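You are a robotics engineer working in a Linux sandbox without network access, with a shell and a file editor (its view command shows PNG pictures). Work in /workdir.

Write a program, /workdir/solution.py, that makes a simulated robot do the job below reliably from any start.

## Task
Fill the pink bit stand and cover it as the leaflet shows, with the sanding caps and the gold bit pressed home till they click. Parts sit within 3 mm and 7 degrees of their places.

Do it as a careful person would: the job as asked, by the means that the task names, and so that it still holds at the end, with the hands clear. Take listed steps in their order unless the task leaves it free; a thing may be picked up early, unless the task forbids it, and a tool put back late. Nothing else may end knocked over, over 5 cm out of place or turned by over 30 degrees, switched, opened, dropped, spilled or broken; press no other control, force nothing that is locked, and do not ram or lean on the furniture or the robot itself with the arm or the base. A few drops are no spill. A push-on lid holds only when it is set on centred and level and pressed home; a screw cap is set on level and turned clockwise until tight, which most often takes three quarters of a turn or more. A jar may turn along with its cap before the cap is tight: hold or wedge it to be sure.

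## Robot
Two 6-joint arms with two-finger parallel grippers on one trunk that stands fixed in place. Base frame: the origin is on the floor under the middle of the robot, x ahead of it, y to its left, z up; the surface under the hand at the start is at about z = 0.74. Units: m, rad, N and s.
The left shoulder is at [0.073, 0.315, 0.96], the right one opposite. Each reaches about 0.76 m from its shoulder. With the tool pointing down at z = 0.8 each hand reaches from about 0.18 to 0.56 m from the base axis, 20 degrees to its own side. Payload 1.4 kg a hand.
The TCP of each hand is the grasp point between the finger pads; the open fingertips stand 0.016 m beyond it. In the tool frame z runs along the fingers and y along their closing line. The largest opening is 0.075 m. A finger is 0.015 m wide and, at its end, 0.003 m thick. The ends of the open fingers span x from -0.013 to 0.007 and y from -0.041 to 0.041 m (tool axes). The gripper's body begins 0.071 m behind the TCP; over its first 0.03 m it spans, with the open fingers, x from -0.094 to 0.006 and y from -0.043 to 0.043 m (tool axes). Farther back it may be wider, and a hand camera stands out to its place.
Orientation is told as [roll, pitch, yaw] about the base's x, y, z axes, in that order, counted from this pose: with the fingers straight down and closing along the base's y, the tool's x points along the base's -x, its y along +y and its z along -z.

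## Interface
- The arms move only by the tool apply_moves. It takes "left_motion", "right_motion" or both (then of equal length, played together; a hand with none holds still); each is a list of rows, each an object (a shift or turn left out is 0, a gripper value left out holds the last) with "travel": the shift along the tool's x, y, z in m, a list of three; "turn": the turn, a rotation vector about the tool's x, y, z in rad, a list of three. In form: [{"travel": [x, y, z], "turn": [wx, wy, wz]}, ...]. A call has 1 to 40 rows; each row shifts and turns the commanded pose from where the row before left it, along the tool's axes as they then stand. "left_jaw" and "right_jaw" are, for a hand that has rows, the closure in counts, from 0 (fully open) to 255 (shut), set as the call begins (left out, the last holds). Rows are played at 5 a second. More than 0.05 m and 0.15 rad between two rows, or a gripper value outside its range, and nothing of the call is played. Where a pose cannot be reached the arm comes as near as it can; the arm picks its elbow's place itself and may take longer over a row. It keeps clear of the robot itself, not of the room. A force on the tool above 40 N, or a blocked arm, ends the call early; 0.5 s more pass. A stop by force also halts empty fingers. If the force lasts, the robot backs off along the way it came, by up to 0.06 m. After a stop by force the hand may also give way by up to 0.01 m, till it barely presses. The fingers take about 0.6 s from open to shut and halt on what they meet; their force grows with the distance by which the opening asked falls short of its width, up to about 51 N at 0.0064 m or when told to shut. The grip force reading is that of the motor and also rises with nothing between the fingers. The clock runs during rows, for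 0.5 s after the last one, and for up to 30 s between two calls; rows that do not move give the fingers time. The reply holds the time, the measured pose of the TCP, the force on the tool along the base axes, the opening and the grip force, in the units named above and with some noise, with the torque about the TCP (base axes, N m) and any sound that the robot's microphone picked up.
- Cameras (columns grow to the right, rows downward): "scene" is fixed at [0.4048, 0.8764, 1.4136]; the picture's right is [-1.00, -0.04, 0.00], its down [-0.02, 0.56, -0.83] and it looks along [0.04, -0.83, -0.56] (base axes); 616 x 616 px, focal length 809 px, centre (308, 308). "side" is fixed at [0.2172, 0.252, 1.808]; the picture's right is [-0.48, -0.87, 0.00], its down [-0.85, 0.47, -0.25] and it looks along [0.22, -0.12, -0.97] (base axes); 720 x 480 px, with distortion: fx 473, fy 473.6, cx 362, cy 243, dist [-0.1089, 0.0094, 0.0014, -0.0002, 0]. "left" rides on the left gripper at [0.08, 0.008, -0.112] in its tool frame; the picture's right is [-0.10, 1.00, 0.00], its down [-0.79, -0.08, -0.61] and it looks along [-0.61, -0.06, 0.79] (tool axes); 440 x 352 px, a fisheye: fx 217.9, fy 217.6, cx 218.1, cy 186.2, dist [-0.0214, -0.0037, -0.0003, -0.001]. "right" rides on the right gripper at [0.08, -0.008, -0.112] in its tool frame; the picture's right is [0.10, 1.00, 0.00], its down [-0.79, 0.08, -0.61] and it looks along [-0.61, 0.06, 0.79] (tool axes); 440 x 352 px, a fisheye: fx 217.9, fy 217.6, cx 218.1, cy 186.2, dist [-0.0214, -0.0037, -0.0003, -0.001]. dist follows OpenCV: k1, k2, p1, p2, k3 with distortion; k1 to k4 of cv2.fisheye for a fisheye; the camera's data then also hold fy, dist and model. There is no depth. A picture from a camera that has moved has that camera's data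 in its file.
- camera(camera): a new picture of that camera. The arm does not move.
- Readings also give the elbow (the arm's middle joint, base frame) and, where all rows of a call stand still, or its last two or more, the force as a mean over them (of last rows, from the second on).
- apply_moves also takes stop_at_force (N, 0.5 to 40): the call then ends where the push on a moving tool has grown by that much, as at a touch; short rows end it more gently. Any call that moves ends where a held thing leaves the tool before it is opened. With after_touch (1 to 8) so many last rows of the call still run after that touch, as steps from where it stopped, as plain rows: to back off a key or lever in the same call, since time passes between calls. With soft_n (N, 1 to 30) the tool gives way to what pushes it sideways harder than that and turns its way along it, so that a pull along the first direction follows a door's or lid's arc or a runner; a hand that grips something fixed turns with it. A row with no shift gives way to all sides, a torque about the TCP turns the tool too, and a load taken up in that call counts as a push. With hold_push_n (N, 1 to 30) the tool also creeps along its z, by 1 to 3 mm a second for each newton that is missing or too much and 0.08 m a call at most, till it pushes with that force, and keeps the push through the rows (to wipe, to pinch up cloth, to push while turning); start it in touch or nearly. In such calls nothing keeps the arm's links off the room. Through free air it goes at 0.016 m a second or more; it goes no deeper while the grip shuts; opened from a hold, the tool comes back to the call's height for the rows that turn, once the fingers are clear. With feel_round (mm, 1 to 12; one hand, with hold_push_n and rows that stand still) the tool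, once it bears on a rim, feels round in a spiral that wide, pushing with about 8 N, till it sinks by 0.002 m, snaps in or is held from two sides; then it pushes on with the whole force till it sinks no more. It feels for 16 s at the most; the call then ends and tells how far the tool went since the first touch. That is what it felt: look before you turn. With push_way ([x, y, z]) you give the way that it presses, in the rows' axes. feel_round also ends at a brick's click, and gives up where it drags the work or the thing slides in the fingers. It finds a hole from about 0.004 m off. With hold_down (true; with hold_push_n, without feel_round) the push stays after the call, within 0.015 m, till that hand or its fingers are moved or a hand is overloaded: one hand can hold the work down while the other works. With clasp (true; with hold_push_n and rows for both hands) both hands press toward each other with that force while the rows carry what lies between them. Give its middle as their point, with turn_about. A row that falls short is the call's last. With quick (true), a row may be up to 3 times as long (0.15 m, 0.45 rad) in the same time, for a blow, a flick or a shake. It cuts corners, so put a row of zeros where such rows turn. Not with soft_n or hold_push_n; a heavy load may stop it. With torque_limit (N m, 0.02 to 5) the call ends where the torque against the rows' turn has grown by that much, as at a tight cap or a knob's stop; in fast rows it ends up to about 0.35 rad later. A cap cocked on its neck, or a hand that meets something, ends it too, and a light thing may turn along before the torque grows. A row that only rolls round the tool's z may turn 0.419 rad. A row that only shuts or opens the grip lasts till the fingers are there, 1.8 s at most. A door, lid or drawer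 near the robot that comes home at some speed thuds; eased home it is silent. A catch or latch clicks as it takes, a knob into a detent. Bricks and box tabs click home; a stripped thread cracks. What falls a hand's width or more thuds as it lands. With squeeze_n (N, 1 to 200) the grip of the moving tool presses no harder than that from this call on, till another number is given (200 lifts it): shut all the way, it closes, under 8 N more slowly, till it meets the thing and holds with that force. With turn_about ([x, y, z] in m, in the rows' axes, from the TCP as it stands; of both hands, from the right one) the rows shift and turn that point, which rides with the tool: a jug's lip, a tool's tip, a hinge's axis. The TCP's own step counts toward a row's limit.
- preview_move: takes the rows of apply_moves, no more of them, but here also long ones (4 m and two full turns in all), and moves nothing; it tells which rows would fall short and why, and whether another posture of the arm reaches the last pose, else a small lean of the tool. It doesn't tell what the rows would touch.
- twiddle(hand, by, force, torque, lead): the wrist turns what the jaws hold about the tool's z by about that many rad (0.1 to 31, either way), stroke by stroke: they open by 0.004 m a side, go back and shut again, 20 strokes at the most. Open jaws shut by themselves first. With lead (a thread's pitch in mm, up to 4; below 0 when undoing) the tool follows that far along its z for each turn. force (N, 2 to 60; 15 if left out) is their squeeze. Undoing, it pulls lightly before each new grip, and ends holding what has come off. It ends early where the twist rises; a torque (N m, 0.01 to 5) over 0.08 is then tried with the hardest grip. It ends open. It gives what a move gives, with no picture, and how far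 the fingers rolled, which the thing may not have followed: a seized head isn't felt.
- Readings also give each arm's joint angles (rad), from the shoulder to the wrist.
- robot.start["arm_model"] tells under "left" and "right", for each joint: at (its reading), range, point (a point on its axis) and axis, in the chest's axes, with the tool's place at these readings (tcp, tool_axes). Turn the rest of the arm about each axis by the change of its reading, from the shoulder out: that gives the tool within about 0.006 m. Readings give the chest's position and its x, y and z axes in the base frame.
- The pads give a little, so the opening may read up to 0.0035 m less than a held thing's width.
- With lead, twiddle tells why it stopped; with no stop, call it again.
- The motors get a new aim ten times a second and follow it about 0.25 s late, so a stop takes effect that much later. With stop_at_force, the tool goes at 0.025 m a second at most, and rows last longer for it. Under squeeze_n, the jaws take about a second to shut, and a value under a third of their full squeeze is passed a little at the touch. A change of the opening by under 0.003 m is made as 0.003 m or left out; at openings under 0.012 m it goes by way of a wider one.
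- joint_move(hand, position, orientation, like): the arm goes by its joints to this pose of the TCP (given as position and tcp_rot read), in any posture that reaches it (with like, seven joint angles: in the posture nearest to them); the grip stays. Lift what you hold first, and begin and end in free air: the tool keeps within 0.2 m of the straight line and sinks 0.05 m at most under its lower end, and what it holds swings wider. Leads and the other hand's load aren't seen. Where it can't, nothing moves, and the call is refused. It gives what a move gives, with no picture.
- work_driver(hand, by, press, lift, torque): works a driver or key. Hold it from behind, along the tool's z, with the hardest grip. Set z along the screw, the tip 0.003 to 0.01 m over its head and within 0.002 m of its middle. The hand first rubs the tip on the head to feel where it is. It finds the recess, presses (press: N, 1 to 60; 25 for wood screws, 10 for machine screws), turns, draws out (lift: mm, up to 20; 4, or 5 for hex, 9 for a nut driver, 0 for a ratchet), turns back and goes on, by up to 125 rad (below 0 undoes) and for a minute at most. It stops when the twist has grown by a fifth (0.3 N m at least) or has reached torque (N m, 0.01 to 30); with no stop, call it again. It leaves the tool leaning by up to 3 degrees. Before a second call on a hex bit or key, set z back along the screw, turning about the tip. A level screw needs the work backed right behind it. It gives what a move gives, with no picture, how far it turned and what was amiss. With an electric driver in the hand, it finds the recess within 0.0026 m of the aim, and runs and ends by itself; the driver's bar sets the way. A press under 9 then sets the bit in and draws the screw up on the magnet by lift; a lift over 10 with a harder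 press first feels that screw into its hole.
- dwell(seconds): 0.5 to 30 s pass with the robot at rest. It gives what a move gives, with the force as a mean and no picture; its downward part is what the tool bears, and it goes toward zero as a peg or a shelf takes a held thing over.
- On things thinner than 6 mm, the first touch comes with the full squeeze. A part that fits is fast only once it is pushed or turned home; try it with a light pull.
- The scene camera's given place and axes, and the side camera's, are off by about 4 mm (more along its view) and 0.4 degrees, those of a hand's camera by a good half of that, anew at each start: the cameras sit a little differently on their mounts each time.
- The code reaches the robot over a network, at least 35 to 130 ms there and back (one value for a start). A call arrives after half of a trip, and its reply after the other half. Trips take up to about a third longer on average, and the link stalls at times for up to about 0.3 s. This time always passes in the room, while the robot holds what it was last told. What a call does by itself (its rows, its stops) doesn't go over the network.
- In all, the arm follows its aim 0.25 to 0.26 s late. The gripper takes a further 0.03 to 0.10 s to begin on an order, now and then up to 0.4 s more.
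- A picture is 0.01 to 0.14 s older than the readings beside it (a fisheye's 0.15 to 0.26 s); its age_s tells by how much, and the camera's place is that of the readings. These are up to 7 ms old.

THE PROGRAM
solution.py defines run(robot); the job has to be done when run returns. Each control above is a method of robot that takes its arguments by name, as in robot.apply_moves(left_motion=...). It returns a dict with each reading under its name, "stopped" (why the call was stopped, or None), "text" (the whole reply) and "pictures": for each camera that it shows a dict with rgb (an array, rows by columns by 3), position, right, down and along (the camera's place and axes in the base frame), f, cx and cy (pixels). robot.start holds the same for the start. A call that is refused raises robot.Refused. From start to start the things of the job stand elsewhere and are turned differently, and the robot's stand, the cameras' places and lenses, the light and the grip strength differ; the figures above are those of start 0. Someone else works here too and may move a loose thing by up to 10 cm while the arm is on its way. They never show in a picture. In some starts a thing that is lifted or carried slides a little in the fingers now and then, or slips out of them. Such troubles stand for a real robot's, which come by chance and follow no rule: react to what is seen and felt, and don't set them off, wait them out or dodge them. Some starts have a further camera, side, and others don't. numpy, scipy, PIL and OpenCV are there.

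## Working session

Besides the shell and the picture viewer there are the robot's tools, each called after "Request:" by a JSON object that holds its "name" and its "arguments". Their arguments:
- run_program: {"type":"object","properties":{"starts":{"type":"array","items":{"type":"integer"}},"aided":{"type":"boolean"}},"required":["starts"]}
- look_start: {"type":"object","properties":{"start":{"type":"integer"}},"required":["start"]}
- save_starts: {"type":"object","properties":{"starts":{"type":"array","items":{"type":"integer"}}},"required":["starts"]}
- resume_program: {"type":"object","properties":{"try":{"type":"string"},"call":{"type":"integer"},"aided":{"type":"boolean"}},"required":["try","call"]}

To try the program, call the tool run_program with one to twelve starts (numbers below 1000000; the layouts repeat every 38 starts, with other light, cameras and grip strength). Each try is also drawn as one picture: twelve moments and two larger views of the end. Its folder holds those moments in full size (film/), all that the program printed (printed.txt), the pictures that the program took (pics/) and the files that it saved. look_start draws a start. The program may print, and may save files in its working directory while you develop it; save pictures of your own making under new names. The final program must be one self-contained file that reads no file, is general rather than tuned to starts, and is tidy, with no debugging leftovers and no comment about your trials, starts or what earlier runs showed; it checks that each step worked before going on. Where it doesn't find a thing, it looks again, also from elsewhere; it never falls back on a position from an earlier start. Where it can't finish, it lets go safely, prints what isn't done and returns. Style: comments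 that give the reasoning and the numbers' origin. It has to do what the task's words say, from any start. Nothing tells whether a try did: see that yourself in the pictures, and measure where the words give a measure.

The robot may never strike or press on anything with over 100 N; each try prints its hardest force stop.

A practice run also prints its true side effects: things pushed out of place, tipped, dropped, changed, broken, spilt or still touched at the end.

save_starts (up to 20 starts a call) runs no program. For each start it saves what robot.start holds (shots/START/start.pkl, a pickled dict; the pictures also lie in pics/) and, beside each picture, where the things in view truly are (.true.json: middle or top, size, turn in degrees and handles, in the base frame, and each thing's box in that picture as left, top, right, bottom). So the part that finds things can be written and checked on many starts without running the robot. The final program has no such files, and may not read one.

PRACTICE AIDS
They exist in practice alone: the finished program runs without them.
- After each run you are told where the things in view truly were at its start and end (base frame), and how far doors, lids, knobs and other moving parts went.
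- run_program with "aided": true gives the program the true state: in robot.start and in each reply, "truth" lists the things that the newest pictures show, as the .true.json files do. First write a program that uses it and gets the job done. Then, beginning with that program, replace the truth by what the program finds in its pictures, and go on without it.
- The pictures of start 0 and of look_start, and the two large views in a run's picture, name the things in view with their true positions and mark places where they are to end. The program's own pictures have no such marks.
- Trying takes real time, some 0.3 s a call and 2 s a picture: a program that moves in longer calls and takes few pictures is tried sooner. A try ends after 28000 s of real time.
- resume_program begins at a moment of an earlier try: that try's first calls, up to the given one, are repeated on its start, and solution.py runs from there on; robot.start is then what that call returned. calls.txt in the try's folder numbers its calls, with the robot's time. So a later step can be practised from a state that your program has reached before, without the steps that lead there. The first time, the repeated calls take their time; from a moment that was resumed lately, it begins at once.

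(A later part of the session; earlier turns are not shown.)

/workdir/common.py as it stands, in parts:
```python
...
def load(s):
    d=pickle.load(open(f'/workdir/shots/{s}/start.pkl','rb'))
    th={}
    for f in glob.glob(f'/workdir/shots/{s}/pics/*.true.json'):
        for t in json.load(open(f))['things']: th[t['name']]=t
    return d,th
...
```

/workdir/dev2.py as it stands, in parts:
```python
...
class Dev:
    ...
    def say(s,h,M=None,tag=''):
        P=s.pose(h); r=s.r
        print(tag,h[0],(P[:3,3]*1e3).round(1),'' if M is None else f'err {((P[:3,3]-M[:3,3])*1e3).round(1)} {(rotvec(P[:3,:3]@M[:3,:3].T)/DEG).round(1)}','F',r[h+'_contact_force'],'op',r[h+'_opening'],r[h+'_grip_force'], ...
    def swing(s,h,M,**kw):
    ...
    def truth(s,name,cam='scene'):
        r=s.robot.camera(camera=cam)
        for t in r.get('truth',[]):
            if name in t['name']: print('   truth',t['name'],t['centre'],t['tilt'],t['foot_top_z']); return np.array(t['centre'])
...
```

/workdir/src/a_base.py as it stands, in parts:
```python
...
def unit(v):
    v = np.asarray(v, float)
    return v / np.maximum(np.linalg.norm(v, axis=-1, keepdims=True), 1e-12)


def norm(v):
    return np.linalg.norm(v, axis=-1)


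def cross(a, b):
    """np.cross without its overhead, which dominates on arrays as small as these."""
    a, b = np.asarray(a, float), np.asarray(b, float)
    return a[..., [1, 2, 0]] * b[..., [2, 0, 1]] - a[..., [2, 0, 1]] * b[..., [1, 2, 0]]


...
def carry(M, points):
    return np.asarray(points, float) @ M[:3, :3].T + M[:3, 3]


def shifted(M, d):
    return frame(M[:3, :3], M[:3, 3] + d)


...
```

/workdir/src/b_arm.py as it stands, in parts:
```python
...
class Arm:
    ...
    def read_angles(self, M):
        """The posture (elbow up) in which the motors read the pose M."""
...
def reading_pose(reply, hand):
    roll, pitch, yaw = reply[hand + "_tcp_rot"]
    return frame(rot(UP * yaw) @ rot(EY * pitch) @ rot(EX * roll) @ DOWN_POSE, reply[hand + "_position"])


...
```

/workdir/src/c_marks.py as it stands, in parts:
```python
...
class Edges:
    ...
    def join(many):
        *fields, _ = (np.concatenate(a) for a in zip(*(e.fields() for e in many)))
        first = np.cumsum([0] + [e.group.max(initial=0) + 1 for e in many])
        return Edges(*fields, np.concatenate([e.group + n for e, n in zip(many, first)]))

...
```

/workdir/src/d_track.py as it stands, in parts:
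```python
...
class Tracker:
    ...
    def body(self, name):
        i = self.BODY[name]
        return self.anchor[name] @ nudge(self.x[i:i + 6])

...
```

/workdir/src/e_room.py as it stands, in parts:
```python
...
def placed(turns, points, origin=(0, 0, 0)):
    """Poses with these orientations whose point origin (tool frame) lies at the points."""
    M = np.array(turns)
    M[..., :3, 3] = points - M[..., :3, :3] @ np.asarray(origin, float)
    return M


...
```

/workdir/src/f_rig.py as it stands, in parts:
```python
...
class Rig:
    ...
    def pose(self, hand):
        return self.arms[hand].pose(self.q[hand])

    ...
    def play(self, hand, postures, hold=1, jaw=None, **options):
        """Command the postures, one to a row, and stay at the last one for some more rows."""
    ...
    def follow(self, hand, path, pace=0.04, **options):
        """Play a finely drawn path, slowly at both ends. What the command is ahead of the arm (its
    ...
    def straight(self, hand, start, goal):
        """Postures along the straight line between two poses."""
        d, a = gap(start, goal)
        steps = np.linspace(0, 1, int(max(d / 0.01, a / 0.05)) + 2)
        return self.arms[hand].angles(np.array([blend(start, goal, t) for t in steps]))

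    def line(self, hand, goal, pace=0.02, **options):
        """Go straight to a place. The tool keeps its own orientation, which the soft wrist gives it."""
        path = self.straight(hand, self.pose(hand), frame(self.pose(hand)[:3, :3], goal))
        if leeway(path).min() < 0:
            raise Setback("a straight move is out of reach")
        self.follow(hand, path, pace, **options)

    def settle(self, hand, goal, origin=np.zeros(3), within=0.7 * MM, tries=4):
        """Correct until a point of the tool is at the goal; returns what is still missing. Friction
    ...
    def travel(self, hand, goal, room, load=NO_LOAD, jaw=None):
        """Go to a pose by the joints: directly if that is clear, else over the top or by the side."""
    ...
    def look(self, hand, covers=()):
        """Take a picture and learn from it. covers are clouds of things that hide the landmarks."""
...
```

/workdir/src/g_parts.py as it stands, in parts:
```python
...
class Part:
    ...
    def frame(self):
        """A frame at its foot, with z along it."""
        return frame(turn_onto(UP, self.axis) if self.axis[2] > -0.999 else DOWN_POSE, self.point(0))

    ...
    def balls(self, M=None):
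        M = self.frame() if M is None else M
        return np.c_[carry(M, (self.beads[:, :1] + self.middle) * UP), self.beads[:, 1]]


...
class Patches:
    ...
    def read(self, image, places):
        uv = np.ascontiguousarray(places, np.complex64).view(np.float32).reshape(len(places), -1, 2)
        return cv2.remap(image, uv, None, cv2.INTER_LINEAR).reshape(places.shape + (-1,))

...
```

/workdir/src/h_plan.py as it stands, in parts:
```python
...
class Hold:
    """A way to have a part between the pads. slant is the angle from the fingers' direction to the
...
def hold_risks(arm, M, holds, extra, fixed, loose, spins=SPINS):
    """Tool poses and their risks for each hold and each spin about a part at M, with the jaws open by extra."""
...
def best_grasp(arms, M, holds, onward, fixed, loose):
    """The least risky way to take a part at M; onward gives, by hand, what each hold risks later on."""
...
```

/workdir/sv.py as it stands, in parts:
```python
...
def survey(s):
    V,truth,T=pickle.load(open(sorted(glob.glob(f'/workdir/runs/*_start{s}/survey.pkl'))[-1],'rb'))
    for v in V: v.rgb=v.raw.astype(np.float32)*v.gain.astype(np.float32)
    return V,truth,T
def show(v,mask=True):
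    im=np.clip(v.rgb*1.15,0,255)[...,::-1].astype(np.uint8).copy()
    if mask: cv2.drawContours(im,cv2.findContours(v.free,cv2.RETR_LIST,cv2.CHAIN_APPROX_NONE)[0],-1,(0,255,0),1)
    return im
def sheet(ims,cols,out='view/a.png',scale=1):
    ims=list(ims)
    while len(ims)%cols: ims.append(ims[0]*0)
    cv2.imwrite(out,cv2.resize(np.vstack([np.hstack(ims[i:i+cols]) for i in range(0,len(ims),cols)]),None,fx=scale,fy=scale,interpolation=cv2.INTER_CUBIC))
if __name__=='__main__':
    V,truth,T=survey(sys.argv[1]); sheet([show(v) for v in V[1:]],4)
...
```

Request:
{"name": "run_program", "arguments": {"starts": [1,2,3,4], "aided": true}}

```text
start 1: the program crashed; ended at 107 s after 58 calls; force stops 0; side effects: bit mandrel small is still touched; picture: runs/016_start1/film.png
truly, at the start (base frame, m): bit stand middle [0.509, -0.175, 0.765], turned -2.0 degrees; orange polisher middle [0.573, -0.046, 0.746], turned -61.0 degrees; blue polisher middle [0.572, 0.138, 0.769], turned -90.0 degrees; green polisher middle [0.457, 0.187, 0.746], turned -56.0 degrees; yellow polisher middle [0.534, 0.165, 0.746], turned 88.0 degrees; pink polisher middle [0.572, 0.042, 0.769], turned -90.0 degrees; white polisher middle [0.608, 0.077, 0.747], turned 50.0 degrees; small mandrel middle [0.572, 0.074, 0.765], turned -90.0 degrees; medium mandrel middle [0.459, 0.063, 0.752], turned 109.0 degrees; large mandrel middle [0.467, 0.091, 0.754], turned 145.0 degrees; purple brush bit middle [0.502, 0.011, 0.746], turned 104.0 degrees; red felt bit middle [0.631, 0.133, 0.746], turned 34.0 degrees; drill handpiece middle [0.635, -0.307, 0.799], turned -85.0 degrees; clear dust cover middle [0.545, -0.413, 0.783], turned -106.0 degrees; small sanding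 cap middle [0.475, 0.01, 0.745], turned -59.0 degrees; medium sanding cap middle [0.472, 0.13, 0.755], turned -90.0 degrees
truly, at the end (base frame, m): bit stand middle [0.509, -0.175, 0.765], turned -2.0 degrees; orange polisher middle [0.573, -0.046, 0.746], turned -61.0 degrees; blue polisher middle [0.572, 0.138, 0.769], turned -90.0 degrees; green polisher middle [0.473, -0.163, 0.777], turned -41.0 degrees; yellow polisher middle [0.534, 0.165, 0.746], turned 88.0 degrees; pink polisher middle [0.572, 0.042, 0.769], turned -90.0 degrees; white polisher middle [0.608, 0.077, 0.747], turned 50.0 degrees; small mandrel middle [0.42, -0.188, 0.794], turned -119.0 degrees; medium mandrel middle [0.458, 0.063, 0.752], turned 109.0 degrees; large mandrel middle [0.467, 0.091, 0.754], turned 145.0 degrees; purple brush bit middle [0.502, 0.011, 0.746], turned 104.0 degrees; red felt bit middle [0.631, 0.133, 0.746], turned 34.0 degrees; drill handpiece middle [0.635, -0.307, 0.799], turned -85.0 degrees; clear dust cover middle [0.545, -0.413, 0.783], turned -106.0 degrees; small sanding cap middle [0.475, 0.01, 0.745], turned -59.0 degrees; medium sanding cap middle [0.472, 0.13, 0.755], turned -90.0 degrees
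Traceback (most recent call last):
  File "solution.py", line 130, in run
    (t.bit if step in HOLES else t.cap)(step)
    ~~~~~~~~~~~~~~~~~~~~~~~~~~~~~~~~~~~^^^^^^
  File "solution.py", line 119, in bit
    s.pick(part,g); s.insert(part,g,G,0.010)
                    ~~~~~~~~^^^^^^^^^^^^^^^^
  File "solution.py", line 87, in insert
    s.watch(h,part,carry(rig.pose(h)@M,UP*0.008),n)
    ~~~~~~~^^^^^^^^^^^^^^^^^^^^^^^^^^^^^^^^^^^^^^^^
  File "solution.py", line 73, in watch
    i=sc.argmax(); rig.travel(w,poses[i],room,jaw=0.004); dirs.append(d[i]); V.append(s.look(w,'watch '+part.name))
ValueError: attempt to get argmax of an empty sequence

start 2: the program crashed; ended at 68 s after 33 calls; force stops 0; side effects: bit mandrel small is still touched; picture: runs/016_start2/film.png
truly, at the start (base frame, m): bit stand middle [0.461, -0.027, 0.765], turned -139.0 degrees; orange polisher middle [0.56, 0.188, 0.747], turned 136.0 degrees; blue polisher middle [0.522, 0.238, 0.769], turned -90.0 degrees; green polisher middle [0.494, 0.178, 0.768], turned 108.0 degrees; yellow polisher middle [0.49, 0.206, 0.767], turned -90.0 degrees; pink polisher middle [0.522, 0.142, 0.769], turned -90.0 degrees; white polisher middle [0.458, 0.238, 0.767], turned -90.0 degrees; small mandrel middle [0.522, 0.174, 0.765], turned -90.0 degrees; medium mandrel middle [0.426, 0.262, 0.754], turned 81.0 degrees; large mandrel middle [0.591, 0.167, 0.748], turned -137.0 degrees; purple brush bit middle [0.522, 0.206, 0.767], turned -90.0 degrees; red felt bit middle [0.562, 0.227, 0.746], turned 175.0 degrees; drill handpiece middle [0.579, -0.226, 0.799], turned -87.0 degrees; clear dust cover middle [0.431, -0.345, 0.782], turned 61.0 degrees; small sanding cap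 middle [0.422, 0.15, 0.753], turned -90.0 degrees; medium sanding cap middle [0.617, 0.186, 0.746], turned 58.0 degrees
truly, at the end (base frame, m): bit stand middle [0.461, -0.027, 0.765], turned -139.0 degrees; orange polisher middle [0.56, 0.188, 0.747], turned 136.0 degrees; blue polisher middle [0.522, 0.238, 0.769], turned -90.0 degrees; green polisher middle [0.494, 0.178, 0.768], turned 107.0 degrees; yellow polisher middle [0.49, 0.206, 0.767], turned -90.0 degrees; pink polisher middle [0.522, 0.142, 0.769], turned -90.0 degrees; white polisher middle [0.458, 0.238, 0.767], turned -90.0 degrees; small mandrel middle [0.515, 0.041, 0.795], turned -106.0 degrees; medium mandrel middle [0.426, 0.262, 0.754], turned 81.0 degrees; large mandrel middle [0.591, 0.167, 0.748], turned -137.0 degrees; purple brush bit middle [0.522, 0.206, 0.767], turned -90.0 degrees; red felt bit middle [0.562, 0.227, 0.746], turned 175.0 degrees; drill handpiece middle [0.579, -0.226, 0.799], turned -87.0 degrees; clear dust cover middle [0.431, -0.345, 0.782], turned 61.0 degrees; small sanding cap middle [0.422, 0.15, 0.753], turned -90.0 degrees; medium sanding cap middle [0.617, 0.186, 0.746], turned 58.0 degrees
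Traceback (most recent call last):
  File "solution.py", line 130, in run
    (t.bit if step in HOLES else t.cap)(step)
    ~~~~~~~~~~~~~~~~~~~~~~~~~~~~~~~~~~~^^^^^^
  File "solution.py", line 119, in bit
    s.pick(part,g); s.insert(part,g,G,0.010)
                    ~~~~~~~~^^^^^^^^^^^^^^^^
  File "solution.py", line 87, in insert
    s.watch(h,part,carry(rig.pose(h)@M,UP*0.008),n)
    ~~~~~~~^^^^^^^^^^^^^^^^^^^^^^^^^^^^^^^^^^^^^^^^
  File "solution.py", line 73, in watch
    i=sc.argmax(); rig.travel(w,poses[i],room,jaw=0.004); dirs.append(d[i]); V.append(s.look(w,'watch '+part.name))
ValueError: attempt to get argmax of an empty sequence

start 3: the program crashed; ended at 69 s after 32 calls; force stops 0; side effects: bit mandrel medium is still touched; picture: runs/016_start3/film.png
truly, at the start (base frame, m): bit stand middle [0.462, -0.069, 0.765], turned 18.0 degrees; orange polisher middle [0.468, 0.25, 0.766], turned 67.0 degrees; blue polisher middle [0.522, 0.238, 0.769], turned -90.0 degrees; green polisher middle [0.458, 0.142, 0.767], turned -90.0 degrees; yellow polisher middle [0.537, 0.114, 0.746], turned -94.0 degrees; pink polisher middle [0.522, 0.142, 0.769], turned -90.0 degrees; white polisher middle [0.546, 0.217, 0.752], turned 170.0 degrees; small mandrel middle [0.522, 0.174, 0.765], turned -90.0 degrees; medium mandrel middle [0.458, 0.206, 0.767], turned -90.0 degrees; large mandrel middle [0.378, 0.11, 0.748], turned 22.0 degrees; purple brush bit middle [0.449, 0.305, 0.746], turned -98.0 degrees; red felt bit middle [0.458, 0.174, 0.766], turned -90.0 degrees; drill handpiece middle [0.581, -0.23, 0.799], turned -86.0 degrees; clear dust cover middle [0.452, -0.259, 0.783], turned -151.0 degrees; small sanding cap middle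 [0.546, 0.176, 0.751], turned 45.0 degrees; medium sanding cap middle [0.422, 0.23, 0.755], turned -90.0 degrees
truly, at the end (base frame, m): bit stand middle [0.462, -0.069, 0.765], turned 18.0 degrees; orange polisher middle [0.468, 0.25, 0.767], turned 67.0 degrees; blue polisher middle [0.522, 0.238, 0.769], turned -90.0 degrees; green polisher middle [0.458, 0.142, 0.767], turned -90.0 degrees; yellow polisher middle [0.537, 0.114, 0.746], turned -94.0 degrees; pink polisher middle [0.522, 0.142, 0.769], turned -90.0 degrees; white polisher middle [0.546, 0.218, 0.752], turned 170.0 degrees; small mandrel middle [0.522, 0.174, 0.765], turned -90.0 degrees; medium mandrel middle [0.417, -0.101, 0.797], turned -80.0 degrees; large mandrel middle [0.378, 0.11, 0.748], turned 22.0 degrees; purple brush bit middle [0.449, 0.305, 0.746], turned -98.0 degrees; red felt bit middle [0.458, 0.174, 0.766], turned -90.0 degrees; drill handpiece middle [0.581, -0.23, 0.799], turned -86.0 degrees; clear dust cover middle [0.452, -0.259, 0.783], turned -151.0 degrees; small sanding cap middle [0.546, 0.176, 0.751], turned 46.0 degrees; medium sanding cap middle [0.422, 0.23, 0.755], turned -90.0 degrees
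Traceback (most recent call last):
  File "solution.py", line 130, in run
    (t.bit if step in HOLES else t.cap)(step)
    ~~~~~~~~~~~~~~~~~~~~~~~~~~~~~~~~~~~^^^^^^
  File "solution.py", line 119, in bit
    s.pick(part,g); s.insert(part,g,G,0.010)
                    ~~~~~~~~^^^^^^^^^^^^^^^^
  File "solution.py", line 87, in insert
    s.watch(h,part,carry(rig.pose(h)@M,UP*0.008),n)
    ~~~~~~~^^^^^^^^^^^^^^^^^^^^^^^^^^^^^^^^^^^^^^^^
  File "solution.py", line 73, in watch
    i=sc.argmax(); rig.travel(w,poses[i],room,jaw=0.004); dirs.append(d[i]); V.append(s.look(w,'watch '+part.name))
ValueError: attempt to get argmax of an empty sequence

start 4: the program ran to its end; ended at 66 s after 27 calls; force stops 0; side effects: none; picture: runs/016_start4/film.png
truly, at the start (base frame, m): bit stand middle [0.479, -0.096, 0.765], turned -162.0 degrees; orange polisher middle [0.49, 0.124, 0.767], turned -90.0 degrees; blue polisher middle [0.564, 0.193, 0.747], turned 79.0 degrees; green polisher middle [0.392, 0.054, 0.746], turned -82.0 degrees; yellow polisher middle [0.49, 0.156, 0.767], turned -90.0 degrees; pink polisher middle [0.579, 0.077, 0.746], turned 135.0 degrees; white polisher middle [0.569, 0.126, 0.746], turned -175.0 degrees; small mandrel middle [0.522, 0.124, 0.765], turned -90.0 degrees; medium mandrel middle [0.538, 0.203, 0.767], turned 27.0 degrees; large mandrel middle [0.49, 0.188, 0.77], turned -90.0 degrees; purple brush bit middle [0.422, 0.073, 0.752], turned 168.0 degrees; red felt bit middle [0.407, 0.027, 0.746], turned -76.0 degrees; drill handpiece middle [0.575, -0.285, 0.799], turned -90.0 degrees; clear dust cover middle [0.402, -0.349, 0.781], turned 102.0 degrees; small sanding cap middle [0.593, 0.155, 0.745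], turned -14.0 degrees; medium sanding cap middle [0.422, 0.18, 0.755], turned -90.0 degrees
truly, at the end (base frame, m): bit stand middle [0.479, -0.096, 0.765], turned -162.0 degrees; orange polisher middle [0.49, 0.124, 0.767], turned -90.0 degrees; blue polisher middle [0.564, 0.193, 0.747], turned 79.0 degrees; green polisher middle [0.392, 0.054, 0.746], turned -82.0 degrees; yellow polisher middle [0.49, 0.156, 0.767], turned -90.0 degrees; pink polisher middle [0.579, 0.077, 0.746], turned 135.0 degrees; white polisher middle [0.569, 0.126, 0.746], turned -175.0 degrees; small mandrel middle [0.522, 0.124, 0.765], turned -90.0 degrees; medium mandrel middle [0.538, 0.203, 0.767], turned 27.0 degrees; large mandrel middle [0.49, 0.188, 0.77], turned -90.0 degrees; purple brush bit middle [0.422, 0.073, 0.752], turned 168.0 degrees; red felt bit middle [0.407, 0.027, 0.746], turned -76.0 degrees; drill handpiece middle [0.575, -0.285, 0.799], turned -90.0 degrees; clear dust cover middle [0.402, -0.349, 0.781], turned 102.0 degrees; small sanding cap middle [0.593, 0.155, 0.745], turned -14.0 degrees; medium sanding cap middle [0.422, 0.18, 0.755], turned -90.0 degrees
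65.7 9.251247697
```

```bash
cd /workdir && tail -n 30 runs/016_start*/log.txt; cat > dv.py <<'EOF'
from sv import *
from h_plan import *
def dump(run):
    D=pickle.load(open(f'runs/{run}/dump.pkl','rb'))
    for t,v,_ in D: v.rgb=v.raw.astype(np.float32)*v.gain.astype(np.float32)
    return D
if __name__=='__main__':
    D=dump(sys.argv[1]); ims=[]
    for t,v,_ in D:
        if any(k in t for k in sys.argv[3:]):
            im=show(v,False); cv2.putText(im,t+' '+''.join(m[0] for m in v.marks),(5,340),0,0.6,(0,255,255),2); ims.append(im)
    sheet(ims,int(sys.argv[2]))
EOF
python dv.py 016_start1 4 green small
```

```text
==> runs/016_start1/log.txt <==
no grasp orange
pick green left risk 0.09 slant 55 h 29 depth 13.8 w 12.0 open 26 z [0.44, 0.3, -0.85]
  marks ['tray', 'stand'] miss [0.1 0.3 0.4] opening 10.9 10.9 grip 21.1 turn 0.45531285882880523
  goal risk 0.0 z [0.54, -0.61, -0.57]
  watch div 45 el 25 d 0.24 clear 14 ['tray', 'stand'] ['stand']
  watch div 15 el 25 d 0.24 clear 15 ['tray', 'stand'] ['stand']
  in hand: foot off [-0.   1.2  0. ] axis off 3.566511131648075 tilt 3.92113715865334
  down miss [-4.7  3.7 -7.6] [-3.2, 5.2, 5.9] []
  result [ -0.7 -10.4   6.9] 18.920902275816918
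pick small mandrel left risk 0.04 slant 30 h 32 depth 13.8 w 6.6 open 21 z [0.47, -0.17, -0.87]
  marks ['tray', 'stand'] miss [-0.3  0.1  0. ] opening 6.4 6.4 grip 37.7 turn 0.2516168048864189
  goal risk 0.01 z [0.33, -0.37, -0.87]

==> runs/016_start2/log.txt <==
pick small mandrel left risk 0.04 slant 15 h 32 depth 13.8 w 6.6 open 21 z [0.25, -0.04, -0.97]
  marks ['tray', 'stand'] miss [-0.5 -0.3  0.2] opening 6.3 6.3 grip 36.8 turn 0.6321502591627391
  goal risk 0.0 z [0.23, -0.11, -0.97]

==> runs/016_start3/log.txt <==
pick medium mandrel left risk 0.02 slant 30 h 38 depth 8.0 w 9.4 open 23 z [0.25, -0.43, -0.87]
  marks ['tray', 'stand'] miss [ 0.  -0.7  0.2] opening 9.5 9.5 grip 31.1 turn 0.29721745335977073
  goal risk 0.0 z [0.32, -0.39, -0.87]

==> runs/016_start4/log.txt <==
pick pink left risk 0.38 slant 55 h 18 depth 13.8 w 12.0 open 17 z [0.4, 0.4, -0.82]
SETBACK a straight move is out of reach
```

View /workdir/view/a.png

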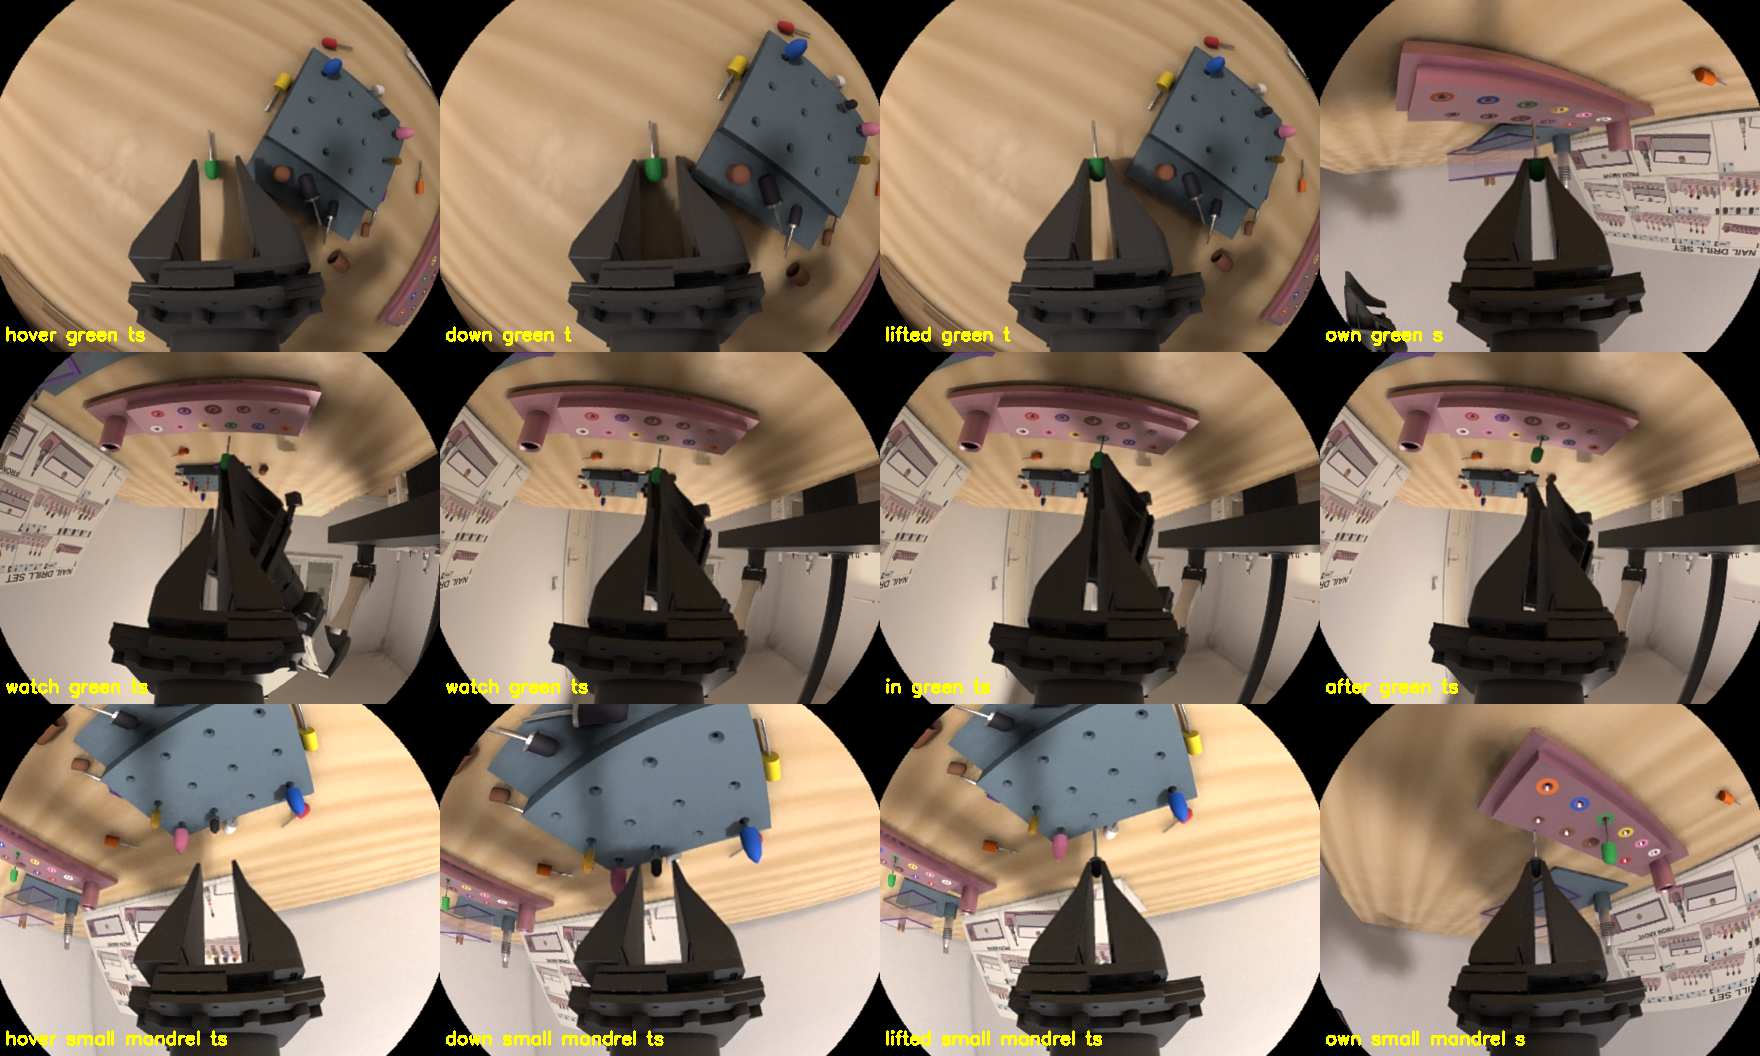

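```bash
cd /workdir && cp solution.py t_phys.py && python - <<'EOF'
s=open('/workdir/t_phys.py').read()
s=s[:s.index('def run(robot):')]
open('/workdir/t_phys.py','w').write(s)
EOF
cat > solution.py <<'EOF'
import sys,os; sys.path.insert(0,'/workdir')
from t_phys import *
K=START//38
def run(robot):
    t=Test(robot); rig=t.rig
    try:
        t.survey()
        name='green'; part=t.parts[name]; T=rig.tracker.body('tray')
        hole=min(carry(T,TRAY_HOLES),key=lambda h:norm(h-part.centre)); part.put(frame(None,hole-UP*HOLE_DEPTH))
        G=rig.tracker.body('stand')@frame(None,HOLES[name]-UP*0.010)
        want=(15,55)[K%2]
        holds=[Hold(part,want*DEG,0.034,0.008)]
        g=best_grasp(rig.arms,part.frame(),holds,{'left':np.zeros(1)},t.fixed(),t.loose())
        t.pick(part,g,30); h=g.hand; M=g.hold.M
        poses,risks=hold_risks(rig.arms[h],G,[g.hold],LET_GO,t.fixed(),t.loose(part)); goal=poses[0,risks[0].argmin()]
        rig.travel(h,shifted(goal,UP*0.03),t.room(part),part.balls(M)); t.look(h,'own')
        foot=M[:3,3]; fwd=unit(goal[:3,2]*(1,1,0)); lat=cross(UP,fwd); arm=rig.arms[h]
        rig.line(h,goal[:3,3]+UP*0.014); t.look(h,'own')
        kind='ABCD'[K//2]; log('strategy',kind,want)
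        for a,b in [(0,0),(1,0),(-1,0),(0,1),(0,-1),(2,0),(-2,0),(0,2),(0,-2),(3,0),(-3,0),(0,3),(0,-3),(0,0)]:
            top=carry(rig.tracker.body('stand'),HOLES[name]); aim=top+(a*fwd+b*lat)*MM
            rig.follow(h,rig.straight(h,rig.pose(h),placed(goal,aim+UP*0.008,foot)),0.02)
            m0=rig.settle(h,aim+UP*0.003,foot,0.4*MM,5); note=''
            R=rig.pose(h)[:3,:3]; t0=rig.reply['time_s']
            try:
                if kind=='A': rig.line(h,aim-UP*0.010-R@foot,pace=0.003)
                elif kind=='D': rig.line(h,aim-UP*0.010-R@foot,pace=0.003,soft_n=1); rig.aim[h]=reading_pose(rig.reply,h)
                elif kind=='B':
                    zs=np.r_[-2,np.linspace(-3,-8,30),-9.5,-11,-13]*MM; rr=np.r_[0,[1.5]*30,0,0,0]*MM; an=np.arange(len(zs))*2*np.pi/5
                    rig.play(h,[arm.read_angles(shifted(rig.aim[h],UP*z+r*(np.cos(w)*fwd+np.sin(w)*lat))) for z,r,w in zip(zs,rr,an)])
                else:
                    rig.play(h,[],hold=5,hold_push_n=3,feel_round=3,push_way=(-UP@R).tolist()); rig.aim[h]=reading_pose(rig.reply,h)
                    note=[l for l in rig.reply['text'].splitlines() if not l.startswith(('left','right','time','chest'))]
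            except Setback as e: note=str(e)
            d=carry(rig.pose(h),foot)-top; tr=t.spy.truth[name]
            log((a,b),'start miss',np.array([m0@fwd,m0@lat,m0[2]])/MM,'end',np.array([d@fwd,d@lat,d[2]])/MM,'F',rig.reply[h+'_contact_force'],f"t {rig.reply['time_s']-t0:.1f}",note)
            t.look(h,'in'); tr=t.spy.truth[name]; log('      truth z',tr['centre'][2],'tilt',tr['tilt'],t.spy.truth['stand']['centre'][:2])
            rig.line(h,rig.pose(h)[:3,3]+UP*(0.008-d[2]))
    except Setback as e: log('SETBACK',e)
    finally: pickle.dump(t.dump,open('dump.pkl','wb'))
    print(t.rig.reply['time_s'],time.process_time())
EOF
```

```text
(no output)
```

Request:
{"name": "run_program", "arguments": {"starts": [3,41,79,117,155,193], "aided": true}}

```text
start 3: the program ran to its end; ended at 174 s after 141 calls; force stops 0; side effects: bit green is still touched; picture: runs/017_start3/film.png
truly, at the start (base frame, m): bit stand middle [0.462, -0.069, 0.765], turned 18.0 degrees; orange polisher middle [0.468, 0.25, 0.766], turned 67.0 degrees; blue polisher middle [0.522, 0.238, 0.769], turned -90.0 degrees; green polisher middle [0.458, 0.142, 0.767], turned -90.0 degrees; yellow polisher middle [0.537, 0.114, 0.746], turned -94.0 degrees; pink polisher middle [0.522, 0.142, 0.769], turned -90.0 degrees; white polisher middle [0.546, 0.217, 0.752], turned 170.0 degrees; small mandrel middle [0.522, 0.174, 0.765], turned -90.0 degrees; medium mandrel middle [0.458, 0.206, 0.767], turned -90.0 degrees; large mandrel middle [0.378, 0.11, 0.748], turned 22.0 degrees; purple brush bit middle [0.449, 0.305, 0.746], turned -98.0 degrees; red felt bit middle [0.458, 0.174, 0.766], turned -90.0 degrees; drill handpiece middle [0.581, -0.23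, 0.799], turned -86.0 degrees; clear dust cover middle [0.452, -0.259, 0.783], turned -151.0 degrees; small sanding cap middle [0.546, 0.176, 0.751], turned 45.0 degrees; medium sanding cap middle [0.422, 0.23, 0.755], turned -90.0 degrees
truly, at the end (base frame, m): bit stand middle [0.462, -0.069, 0.765], turned 18.0 degrees; orange polisher middle [0.468, 0.25, 0.767], turned 67.0 degrees; blue polisher middle [0.522, 0.238, 0.769], turned -90.0 degrees; green polisher middle [0.418, -0.067, 0.787], turned -101.0 degrees; yellow polisher middle [0.537, 0.114, 0.746], turned -94.0 degrees; pink polisher middle [0.522, 0.142, 0.769], turned -90.0 degrees; white polisher middle [0.546, 0.217, 0.752], turned 170.0 degrees; small mandrel middle [0.522, 0.174, 0.765], turned -90.0 degrees; medium mandrel middle [0.458, 0.206, 0.767], turned -90.0 degrees; large mandrel middle [0.378, 0.11, 0.748], turned 22.0 degrees; purple brush bit middle [0.449, 0.305, 0.746], turned -98.0 degrees; red felt bit middle [0.458, 0.174, 0.766], turned -90.0 degrees; drill handpiece middle [0.581, -0.23, 0.799], turned -86.0 degrees; clear dust cover middle [0.452, -0.259, 0.783], turned -151.0 degrees; small sanding cap middle [0.546, 0.176, 0.751], turned 45.0 degrees; medium sanding cap middle [0.422, 0.23, 0.755], turned -90.0 degrees
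173.7 10.114863849

start 41: the program ran to its end; ended at 176 s after 154 calls; force stops 0; side effects: bit green is still touched; picture: runs/017_start41/film.png
truly, at the start (base frame, m): bit stand middle [0.462, -0.069, 0.765], turned 18.0 degrees; orange polisher middle [0.468, 0.25, 0.766], turned 67.0 degrees; blue polisher middle [0.522, 0.238, 0.769], turned -90.0 degrees; green polisher middle [0.458, 0.142, 0.767], turned -90.0 degrees; yellow polisher middle [0.537, 0.114, 0.746], turned -94.0 degrees; pink polisher middle [0.522, 0.142, 0.769], turned -90.0 degrees; white polisher middle [0.546, 0.217, 0.752], turned 170.0 degrees; small mandrel middle [0.522, 0.174, 0.765], turned -90.0 degrees; medium mandrel middle [0.458, 0.206, 0.767], turned -90.0 degrees; large mandrel middle [0.378, 0.11, 0.748], turned 22.0 degrees; purple brush bit middle [0.449, 0.305, 0.746], turned -98.0 degrees; red felt bit middle [0.458, 0.174, 0.766], turned -90.0 degrees; drill handpiece middle [0.581, -0.231, 0.799], turned -86.0 degrees; clear dust cover middle [0.452, -0.259, 0.783], turned -151.0 degrees; small sanding cap middle [0.546, 0.176, 0.751], turned 45.0 degrees; medium sanding cap middle [0.422, 0.23, 0.755], turned -90.0 degrees
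truly, at the end (base frame, m): bit stand middle [0.459, -0.064, 0.765], turned 16.0 degrees; orange polisher middle [0.468, 0.25, 0.767], turned 67.0 degrees; blue polisher middle [0.522, 0.238, 0.769], turned -90.0 degrees; green polisher middle [0.414, -0.053, 0.791], turned -173.0 degrees; yellow polisher middle [0.537, 0.114, 0.746], turned -94.0 degrees; pink polisher middle [0.522, 0.142, 0.769], turned -90.0 degrees; white polisher middle [0.546, 0.217, 0.752], turned 170.0 degrees; small mandrel middle [0.522, 0.174, 0.765], turned -90.0 degrees; medium mandrel middle [0.458, 0.206, 0.767], turned -90.0 degrees; large mandrel middle [0.378, 0.11, 0.748], turned 22.0 degrees; purple brush bit middle [0.449, 0.305, 0.746], turned -98.0 degrees; red felt bit middle [0.458, 0.174, 0.766], turned -90.0 degrees; drill handpiece middle [0.581, -0.231, 0.799], turned -86.0 degrees; clear dust cover middle [0.452, -0.259, 0.783], turned -151.0 degrees; small sanding cap middle [0.546, 0.176, 0.751], turned 45.0 degrees; medium sanding cap middle [0.422, 0.23, 0.755], turned -90.0 degrees
175.9 10.303458749

start 79: the program ran to its end; ended at 252 s after 157 calls; force stops 0; side effects: bit green is still touched; picture: runs/017_start79/film.png
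truly, at the start (base frame, m): bit stand middle [0.462, -0.069, 0.765], turned 18.0 degrees; orange polisher middle [0.468, 0.25, 0.766], turned 67.0 degrees; blue polisher middle [0.522, 0.238, 0.769], turned -90.0 degrees; green polisher middle [0.458, 0.142, 0.767], turned -90.0 degrees; yellow polisher middle [0.537, 0.114, 0.746], turned -94.0 degrees; pink polisher middle [0.522, 0.142, 0.769], turned -90.0 degrees; white polisher middle [0.546, 0.217, 0.752], turned 170.0 degrees; small mandrel middle [0.522, 0.174, 0.765], turned -90.0 degrees; medium mandrel middle [0.458, 0.206, 0.767], turned -90.0 degrees; large mandrel middle [0.378, 0.11, 0.748], turned 22.0 degrees; purple brush bit middle [0.449, 0.305, 0.746], turned -98.0 degrees; red felt bit middle [0.458, 0.174, 0.766], turned -90.0 degrees; drill handpiece middle [0.581, -0.231, 0.799], turned -86.0 degrees; clear dust cover middle [0.452, -0.259, 0.783], turned -151.0 degrees; small sanding cap middle [0.546, 0.176, 0.751], turned 45.0 degrees; medium sanding cap middle [0.422, 0.23, 0.755], turned -90.0 degrees
truly, at the end (base frame, m): bit stand middle [0.462, -0.069, 0.765], turned 18.0 degrees; orange polisher middle [0.468, 0.25, 0.767], turned 67.0 degrees; blue polisher middle [0.522, 0.238, 0.769], turned -90.0 degrees; green polisher middle [0.419, -0.067, 0.785], turned -101.0 degrees; yellow polisher middle [0.537, 0.114, 0.746], turned -94.0 degrees; pink polisher middle [0.522, 0.142, 0.769], turned -90.0 degrees; white polisher middle [0.546, 0.217, 0.752], turned 170.0 degrees; small mandrel middle [0.522, 0.174, 0.765], turned -90.0 degrees; medium mandrel middle [0.458, 0.206, 0.767], turned -90.0 degrees; large mandrel middle [0.378, 0.11, 0.748], turned 22.0 degrees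; purple brush bit middle [0.449, 0.305, 0.746], turned -98.0 degrees; red felt bit middle [0.458, 0.174, 0.766], turned -90.0 degrees; drill handpiece middle [0.581, -0.231, 0.799], turned -86.0 degrees; clear dust cover middle [0.452, -0.259, 0.783], turned -151.0 degrees; small sanding cap middle [0.546, 0.176, 0.751], turned 45.0 degrees; medium sanding cap middle [0.422, 0.23, 0.755], turned -90.0 degrees
252.4 9.984481481

start 117: the program ran to its end; ended at 253 s after 152 calls; force stops 0; side effects: bit green is still touched; picture: runs/017_start117/film.png
truly, at the start (base frame, m): bit stand middle [0.462, -0.069, 0.765], turned 18.0 degrees; orange polisher middle [0.468, 0.25, 0.766], turned 67.0 degrees; blue polisher middle [0.522, 0.238, 0.769], turned -90.0 degrees; green polisher middle [0.458, 0.142, 0.767], turned -90.0 degrees; yellow polisher middle [0.537, 0.114, 0.746], turned -94.0 degrees; pink polisher middle [0.522, 0.142, 0.769], turned -90.0 degrees; white polisher middle [0.546, 0.217, 0.752], turned 170.0 degrees; small mandrel middle [0.522, 0.174, 0.765], turned -90.0 degrees; medium mandrel middle [0.458, 0.206, 0.767], turned -90.0 degrees; large mandrel middle [0.378, 0.11, 0.748], turned 22.0 degrees; purple brush bit middle [0.449, 0.305, 0.746], turned -98.0 degrees; red felt bit middle [0.458, 0.174, 0.766], turned -90.0 degrees; drill handpiece middle [0.581, -0.23, 0.799], turned -86.0 degrees; clear dust cover middle [0.452, -0.259, 0.783], turned -151.0 degrees; small sanding cap middle [0.546, 0.176, 0.751], turned 45.0 degrees; medium sanding cap middle [0.422, 0.23, 0.755], turned -90.0 degrees
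truly, at the end (base frame, m): bit stand middle [0.46, -0.064, 0.765], turned 17.0 degrees; orange polisher middle [0.468, 0.25, 0.767], turned 67.0 degrees; blue polisher middle [0.522, 0.238, 0.769], turned -90.0 degrees; green polisher middle [0.415, -0.053, 0.791], turned -173.0 degrees; yellow polisher middle [0.537, 0.114, 0.746], turned -94.0 degrees; pink polisher middle [0.522, 0.142, 0.769], turned -90.0 degrees; white polisher middle [0.546, 0.217, 0.752], turned 170.0 degrees; small mandrel middle [0.522, 0.174, 0.765], turned -90.0 degrees; medium mandrel middle [0.458, 0.206, 0.767], turned -90.0 degrees; large mandrel middle [0.378, 0.11, 0.748], turned 22.0 degrees; purple brush bit middle [0.449, 0.305, 0.746], turned -98.0 degrees; red felt bit middle [0.458, 0.174, 0.766], turned -90.0 degrees; drill handpiece middle [0.581, -0.23, 0.799], turned -86.0 degrees; clear dust cover middle [0.452, -0.259, 0.783], turned -151.0 degrees; small sanding cap middle [0.546, 0.176, 0.751], turned 45.0 degrees; medium sanding cap middle [0.422, 0.23, 0.755], turned -90.0 degrees
252.8 10.038389907

start 155: the program ran to its end; ended at 388 s after 161 calls; force stops 0; side effects: bit green is still touched; bit green does not stay where it was left; picture: runs/017_start155/film.png
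truly, at the start (base frame, m): bit stand middle [0.462, -0.069, 0.765], turned 18.0 degrees; orange polisher middle [0.468, 0.25, 0.766], turned 67.0 degrees; blue polisher middle [0.522, 0.238, 0.769], turned -90.0 degrees; green polisher middle [0.458, 0.142, 0.767], turned -90.0 degrees; yellow polisher middle [0.537, 0.114, 0.746], turned -94.0 degrees; pink polisher middle [0.522, 0.142, 0.769], turned -90.0 degrees; white polisher middle [0.546, 0.217, 0.752], turned 170.0 degrees; small mandrel middle [0.522, 0.174, 0.765], turned -90.0 degrees; medium mandrel middle [0.458, 0.206, 0.767], turned -90.0 degrees; large mandrel middle [0.378, 0.11, 0.748], turned 22.0 degrees; purple brush bit middle [0.449, 0.305, 0.746], turned -98.0 degrees; red felt bit middle [0.458, 0.174, 0.766], turned -90.0 degrees; drill handpiece middle [0.581, -0.23, 0.799], turned -86.0 degrees; clear dust cover middle [0.452, -0.259, 0.783], turned -151.0 degrees; small sanding cap middle [0.546, 0.176, 0.751], turned 45.0 degrees; medium sanding cap middle [0.422, 0.23, 0.755], turned -90.0 degrees
truly, at the end (base frame, m): bit stand middle [0.462, -0.068, 0.765], turned 18.0 degrees; orange polisher middle [0.468, 0.25, 0.767], turned 67.0 degrees; blue polisher middle [0.522, 0.238, 0.769], turned -90.0 degrees; green polisher middle [0.421, -0.062, 0.788], turned -100.0 degrees; yellow polisher middle [0.537, 0.114, 0.746], turned -94.0 degrees; pink polisher middle [0.522, 0.142, 0.769], turned -90.0 degrees; white polisher middle [0.546, 0.217, 0.752], turned 170.0 degrees; small mandrel middle [0.522, 0.174, 0.765], turned -90.0 degrees; medium mandrel middle [0.458, 0.206, 0.767], turned -90.0 degrees; large mandrel middle [0.378, 0.11, 0.748], turned 22.0 degrees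; purple brush bit middle [0.449, 0.305, 0.746], turned -98.0 degrees; red felt bit middle [0.458, 0.174, 0.766], turned -90.0 degrees; drill handpiece middle [0.581, -0.23, 0.799], turned -86.0 degrees; clear dust cover middle [0.452, -0.259, 0.783], turned -151.0 degrees; small sanding cap middle [0.546, 0.176, 0.751], turned 45.0 degrees; medium sanding cap middle [0.422, 0.23, 0.755], turned -90.0 degrees
388.5 9.970181709

start 193: the program ran to its end; ended at 414 s after 157 calls; force stops 0; side effects: bit green is still touched; picture: runs/017_start193/film.png
truly, at the start (base frame, m): bit stand middle [0.462, -0.069, 0.765], turned 18.0 degrees; orange polisher middle [0.468, 0.25, 0.766], turned 67.0 degrees; blue polisher middle [0.522, 0.238, 0.769], turned -90.0 degrees; green polisher middle [0.458, 0.142, 0.767], turned -90.0 degrees; yellow polisher middle [0.537, 0.114, 0.746], turned -94.0 degrees; pink polisher middle [0.522, 0.142, 0.769], turned -90.0 degrees; white polisher middle [0.546, 0.217, 0.752], turned 170.0 degrees; small mandrel middle [0.522, 0.174, 0.765], turned -90.0 degrees; medium mandrel middle [0.458, 0.206, 0.767], turned -90.0 degrees; large mandrel middle [0.378, 0.11, 0.748], turned 22.0 degrees; purple brush bit middle [0.449, 0.305, 0.746], turned -98.0 degrees; red felt bit middle [0.458, 0.174, 0.766], turned -90.0 degrees; drill handpiece middle [0.581, -0.231, 0.799], turned -86.0 degrees; clear dust cover middle [0.452, -0.259, 0.783], turned -151.0 degrees; small sanding cap middle [0.546, 0.176, 0.751], turned 45.0 degrees; medium sanding cap middle [0.422, 0.23, 0.755], turned -90.0 degrees
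truly, at the end (base frame, m): bit stand middle [0.458, -0.062, 0.765], turned 16.0 degrees; orange polisher middle [0.468, 0.25, 0.767], turned 67.0 degrees; blue polisher middle [0.522, 0.238, 0.769], turned -90.0 degrees; green polisher middle [0.407, -0.047, 0.775], turned -164.0 degrees; yellow polisher middle [0.537, 0.114, 0.746], turned -94.0 degrees; pink polisher middle [0.522, 0.142, 0.769], turned -90.0 degrees; white polisher middle [0.546, 0.217, 0.752], turned 170.0 degrees; small mandrel middle [0.522, 0.174, 0.765], turned -90.0 degrees; medium mandrel middle [0.458, 0.206, 0.767], turned -90.0 degrees; large mandrel middle [0.381, 0.111, 0.748], turned 57.0 degrees; purple brush bit middle [0.449, 0.305, 0.746], turned -98.0 degrees; red felt bit middle [0.458, 0.174, 0.766], turned -90.0 degrees; drill handpiece middle [0.581, -0.231, 0.799], turned -86.0 degrees; clear dust cover middle [0.452, -0.259, 0.783], turned -151.0 degrees; small sanding cap middle [0.546, 0.176, 0.751], turned 45.0 degrees; medium sanding cap middle [0.422, 0.23, 0.755], turned -90.0 degrees
414.4 13.540240624
```

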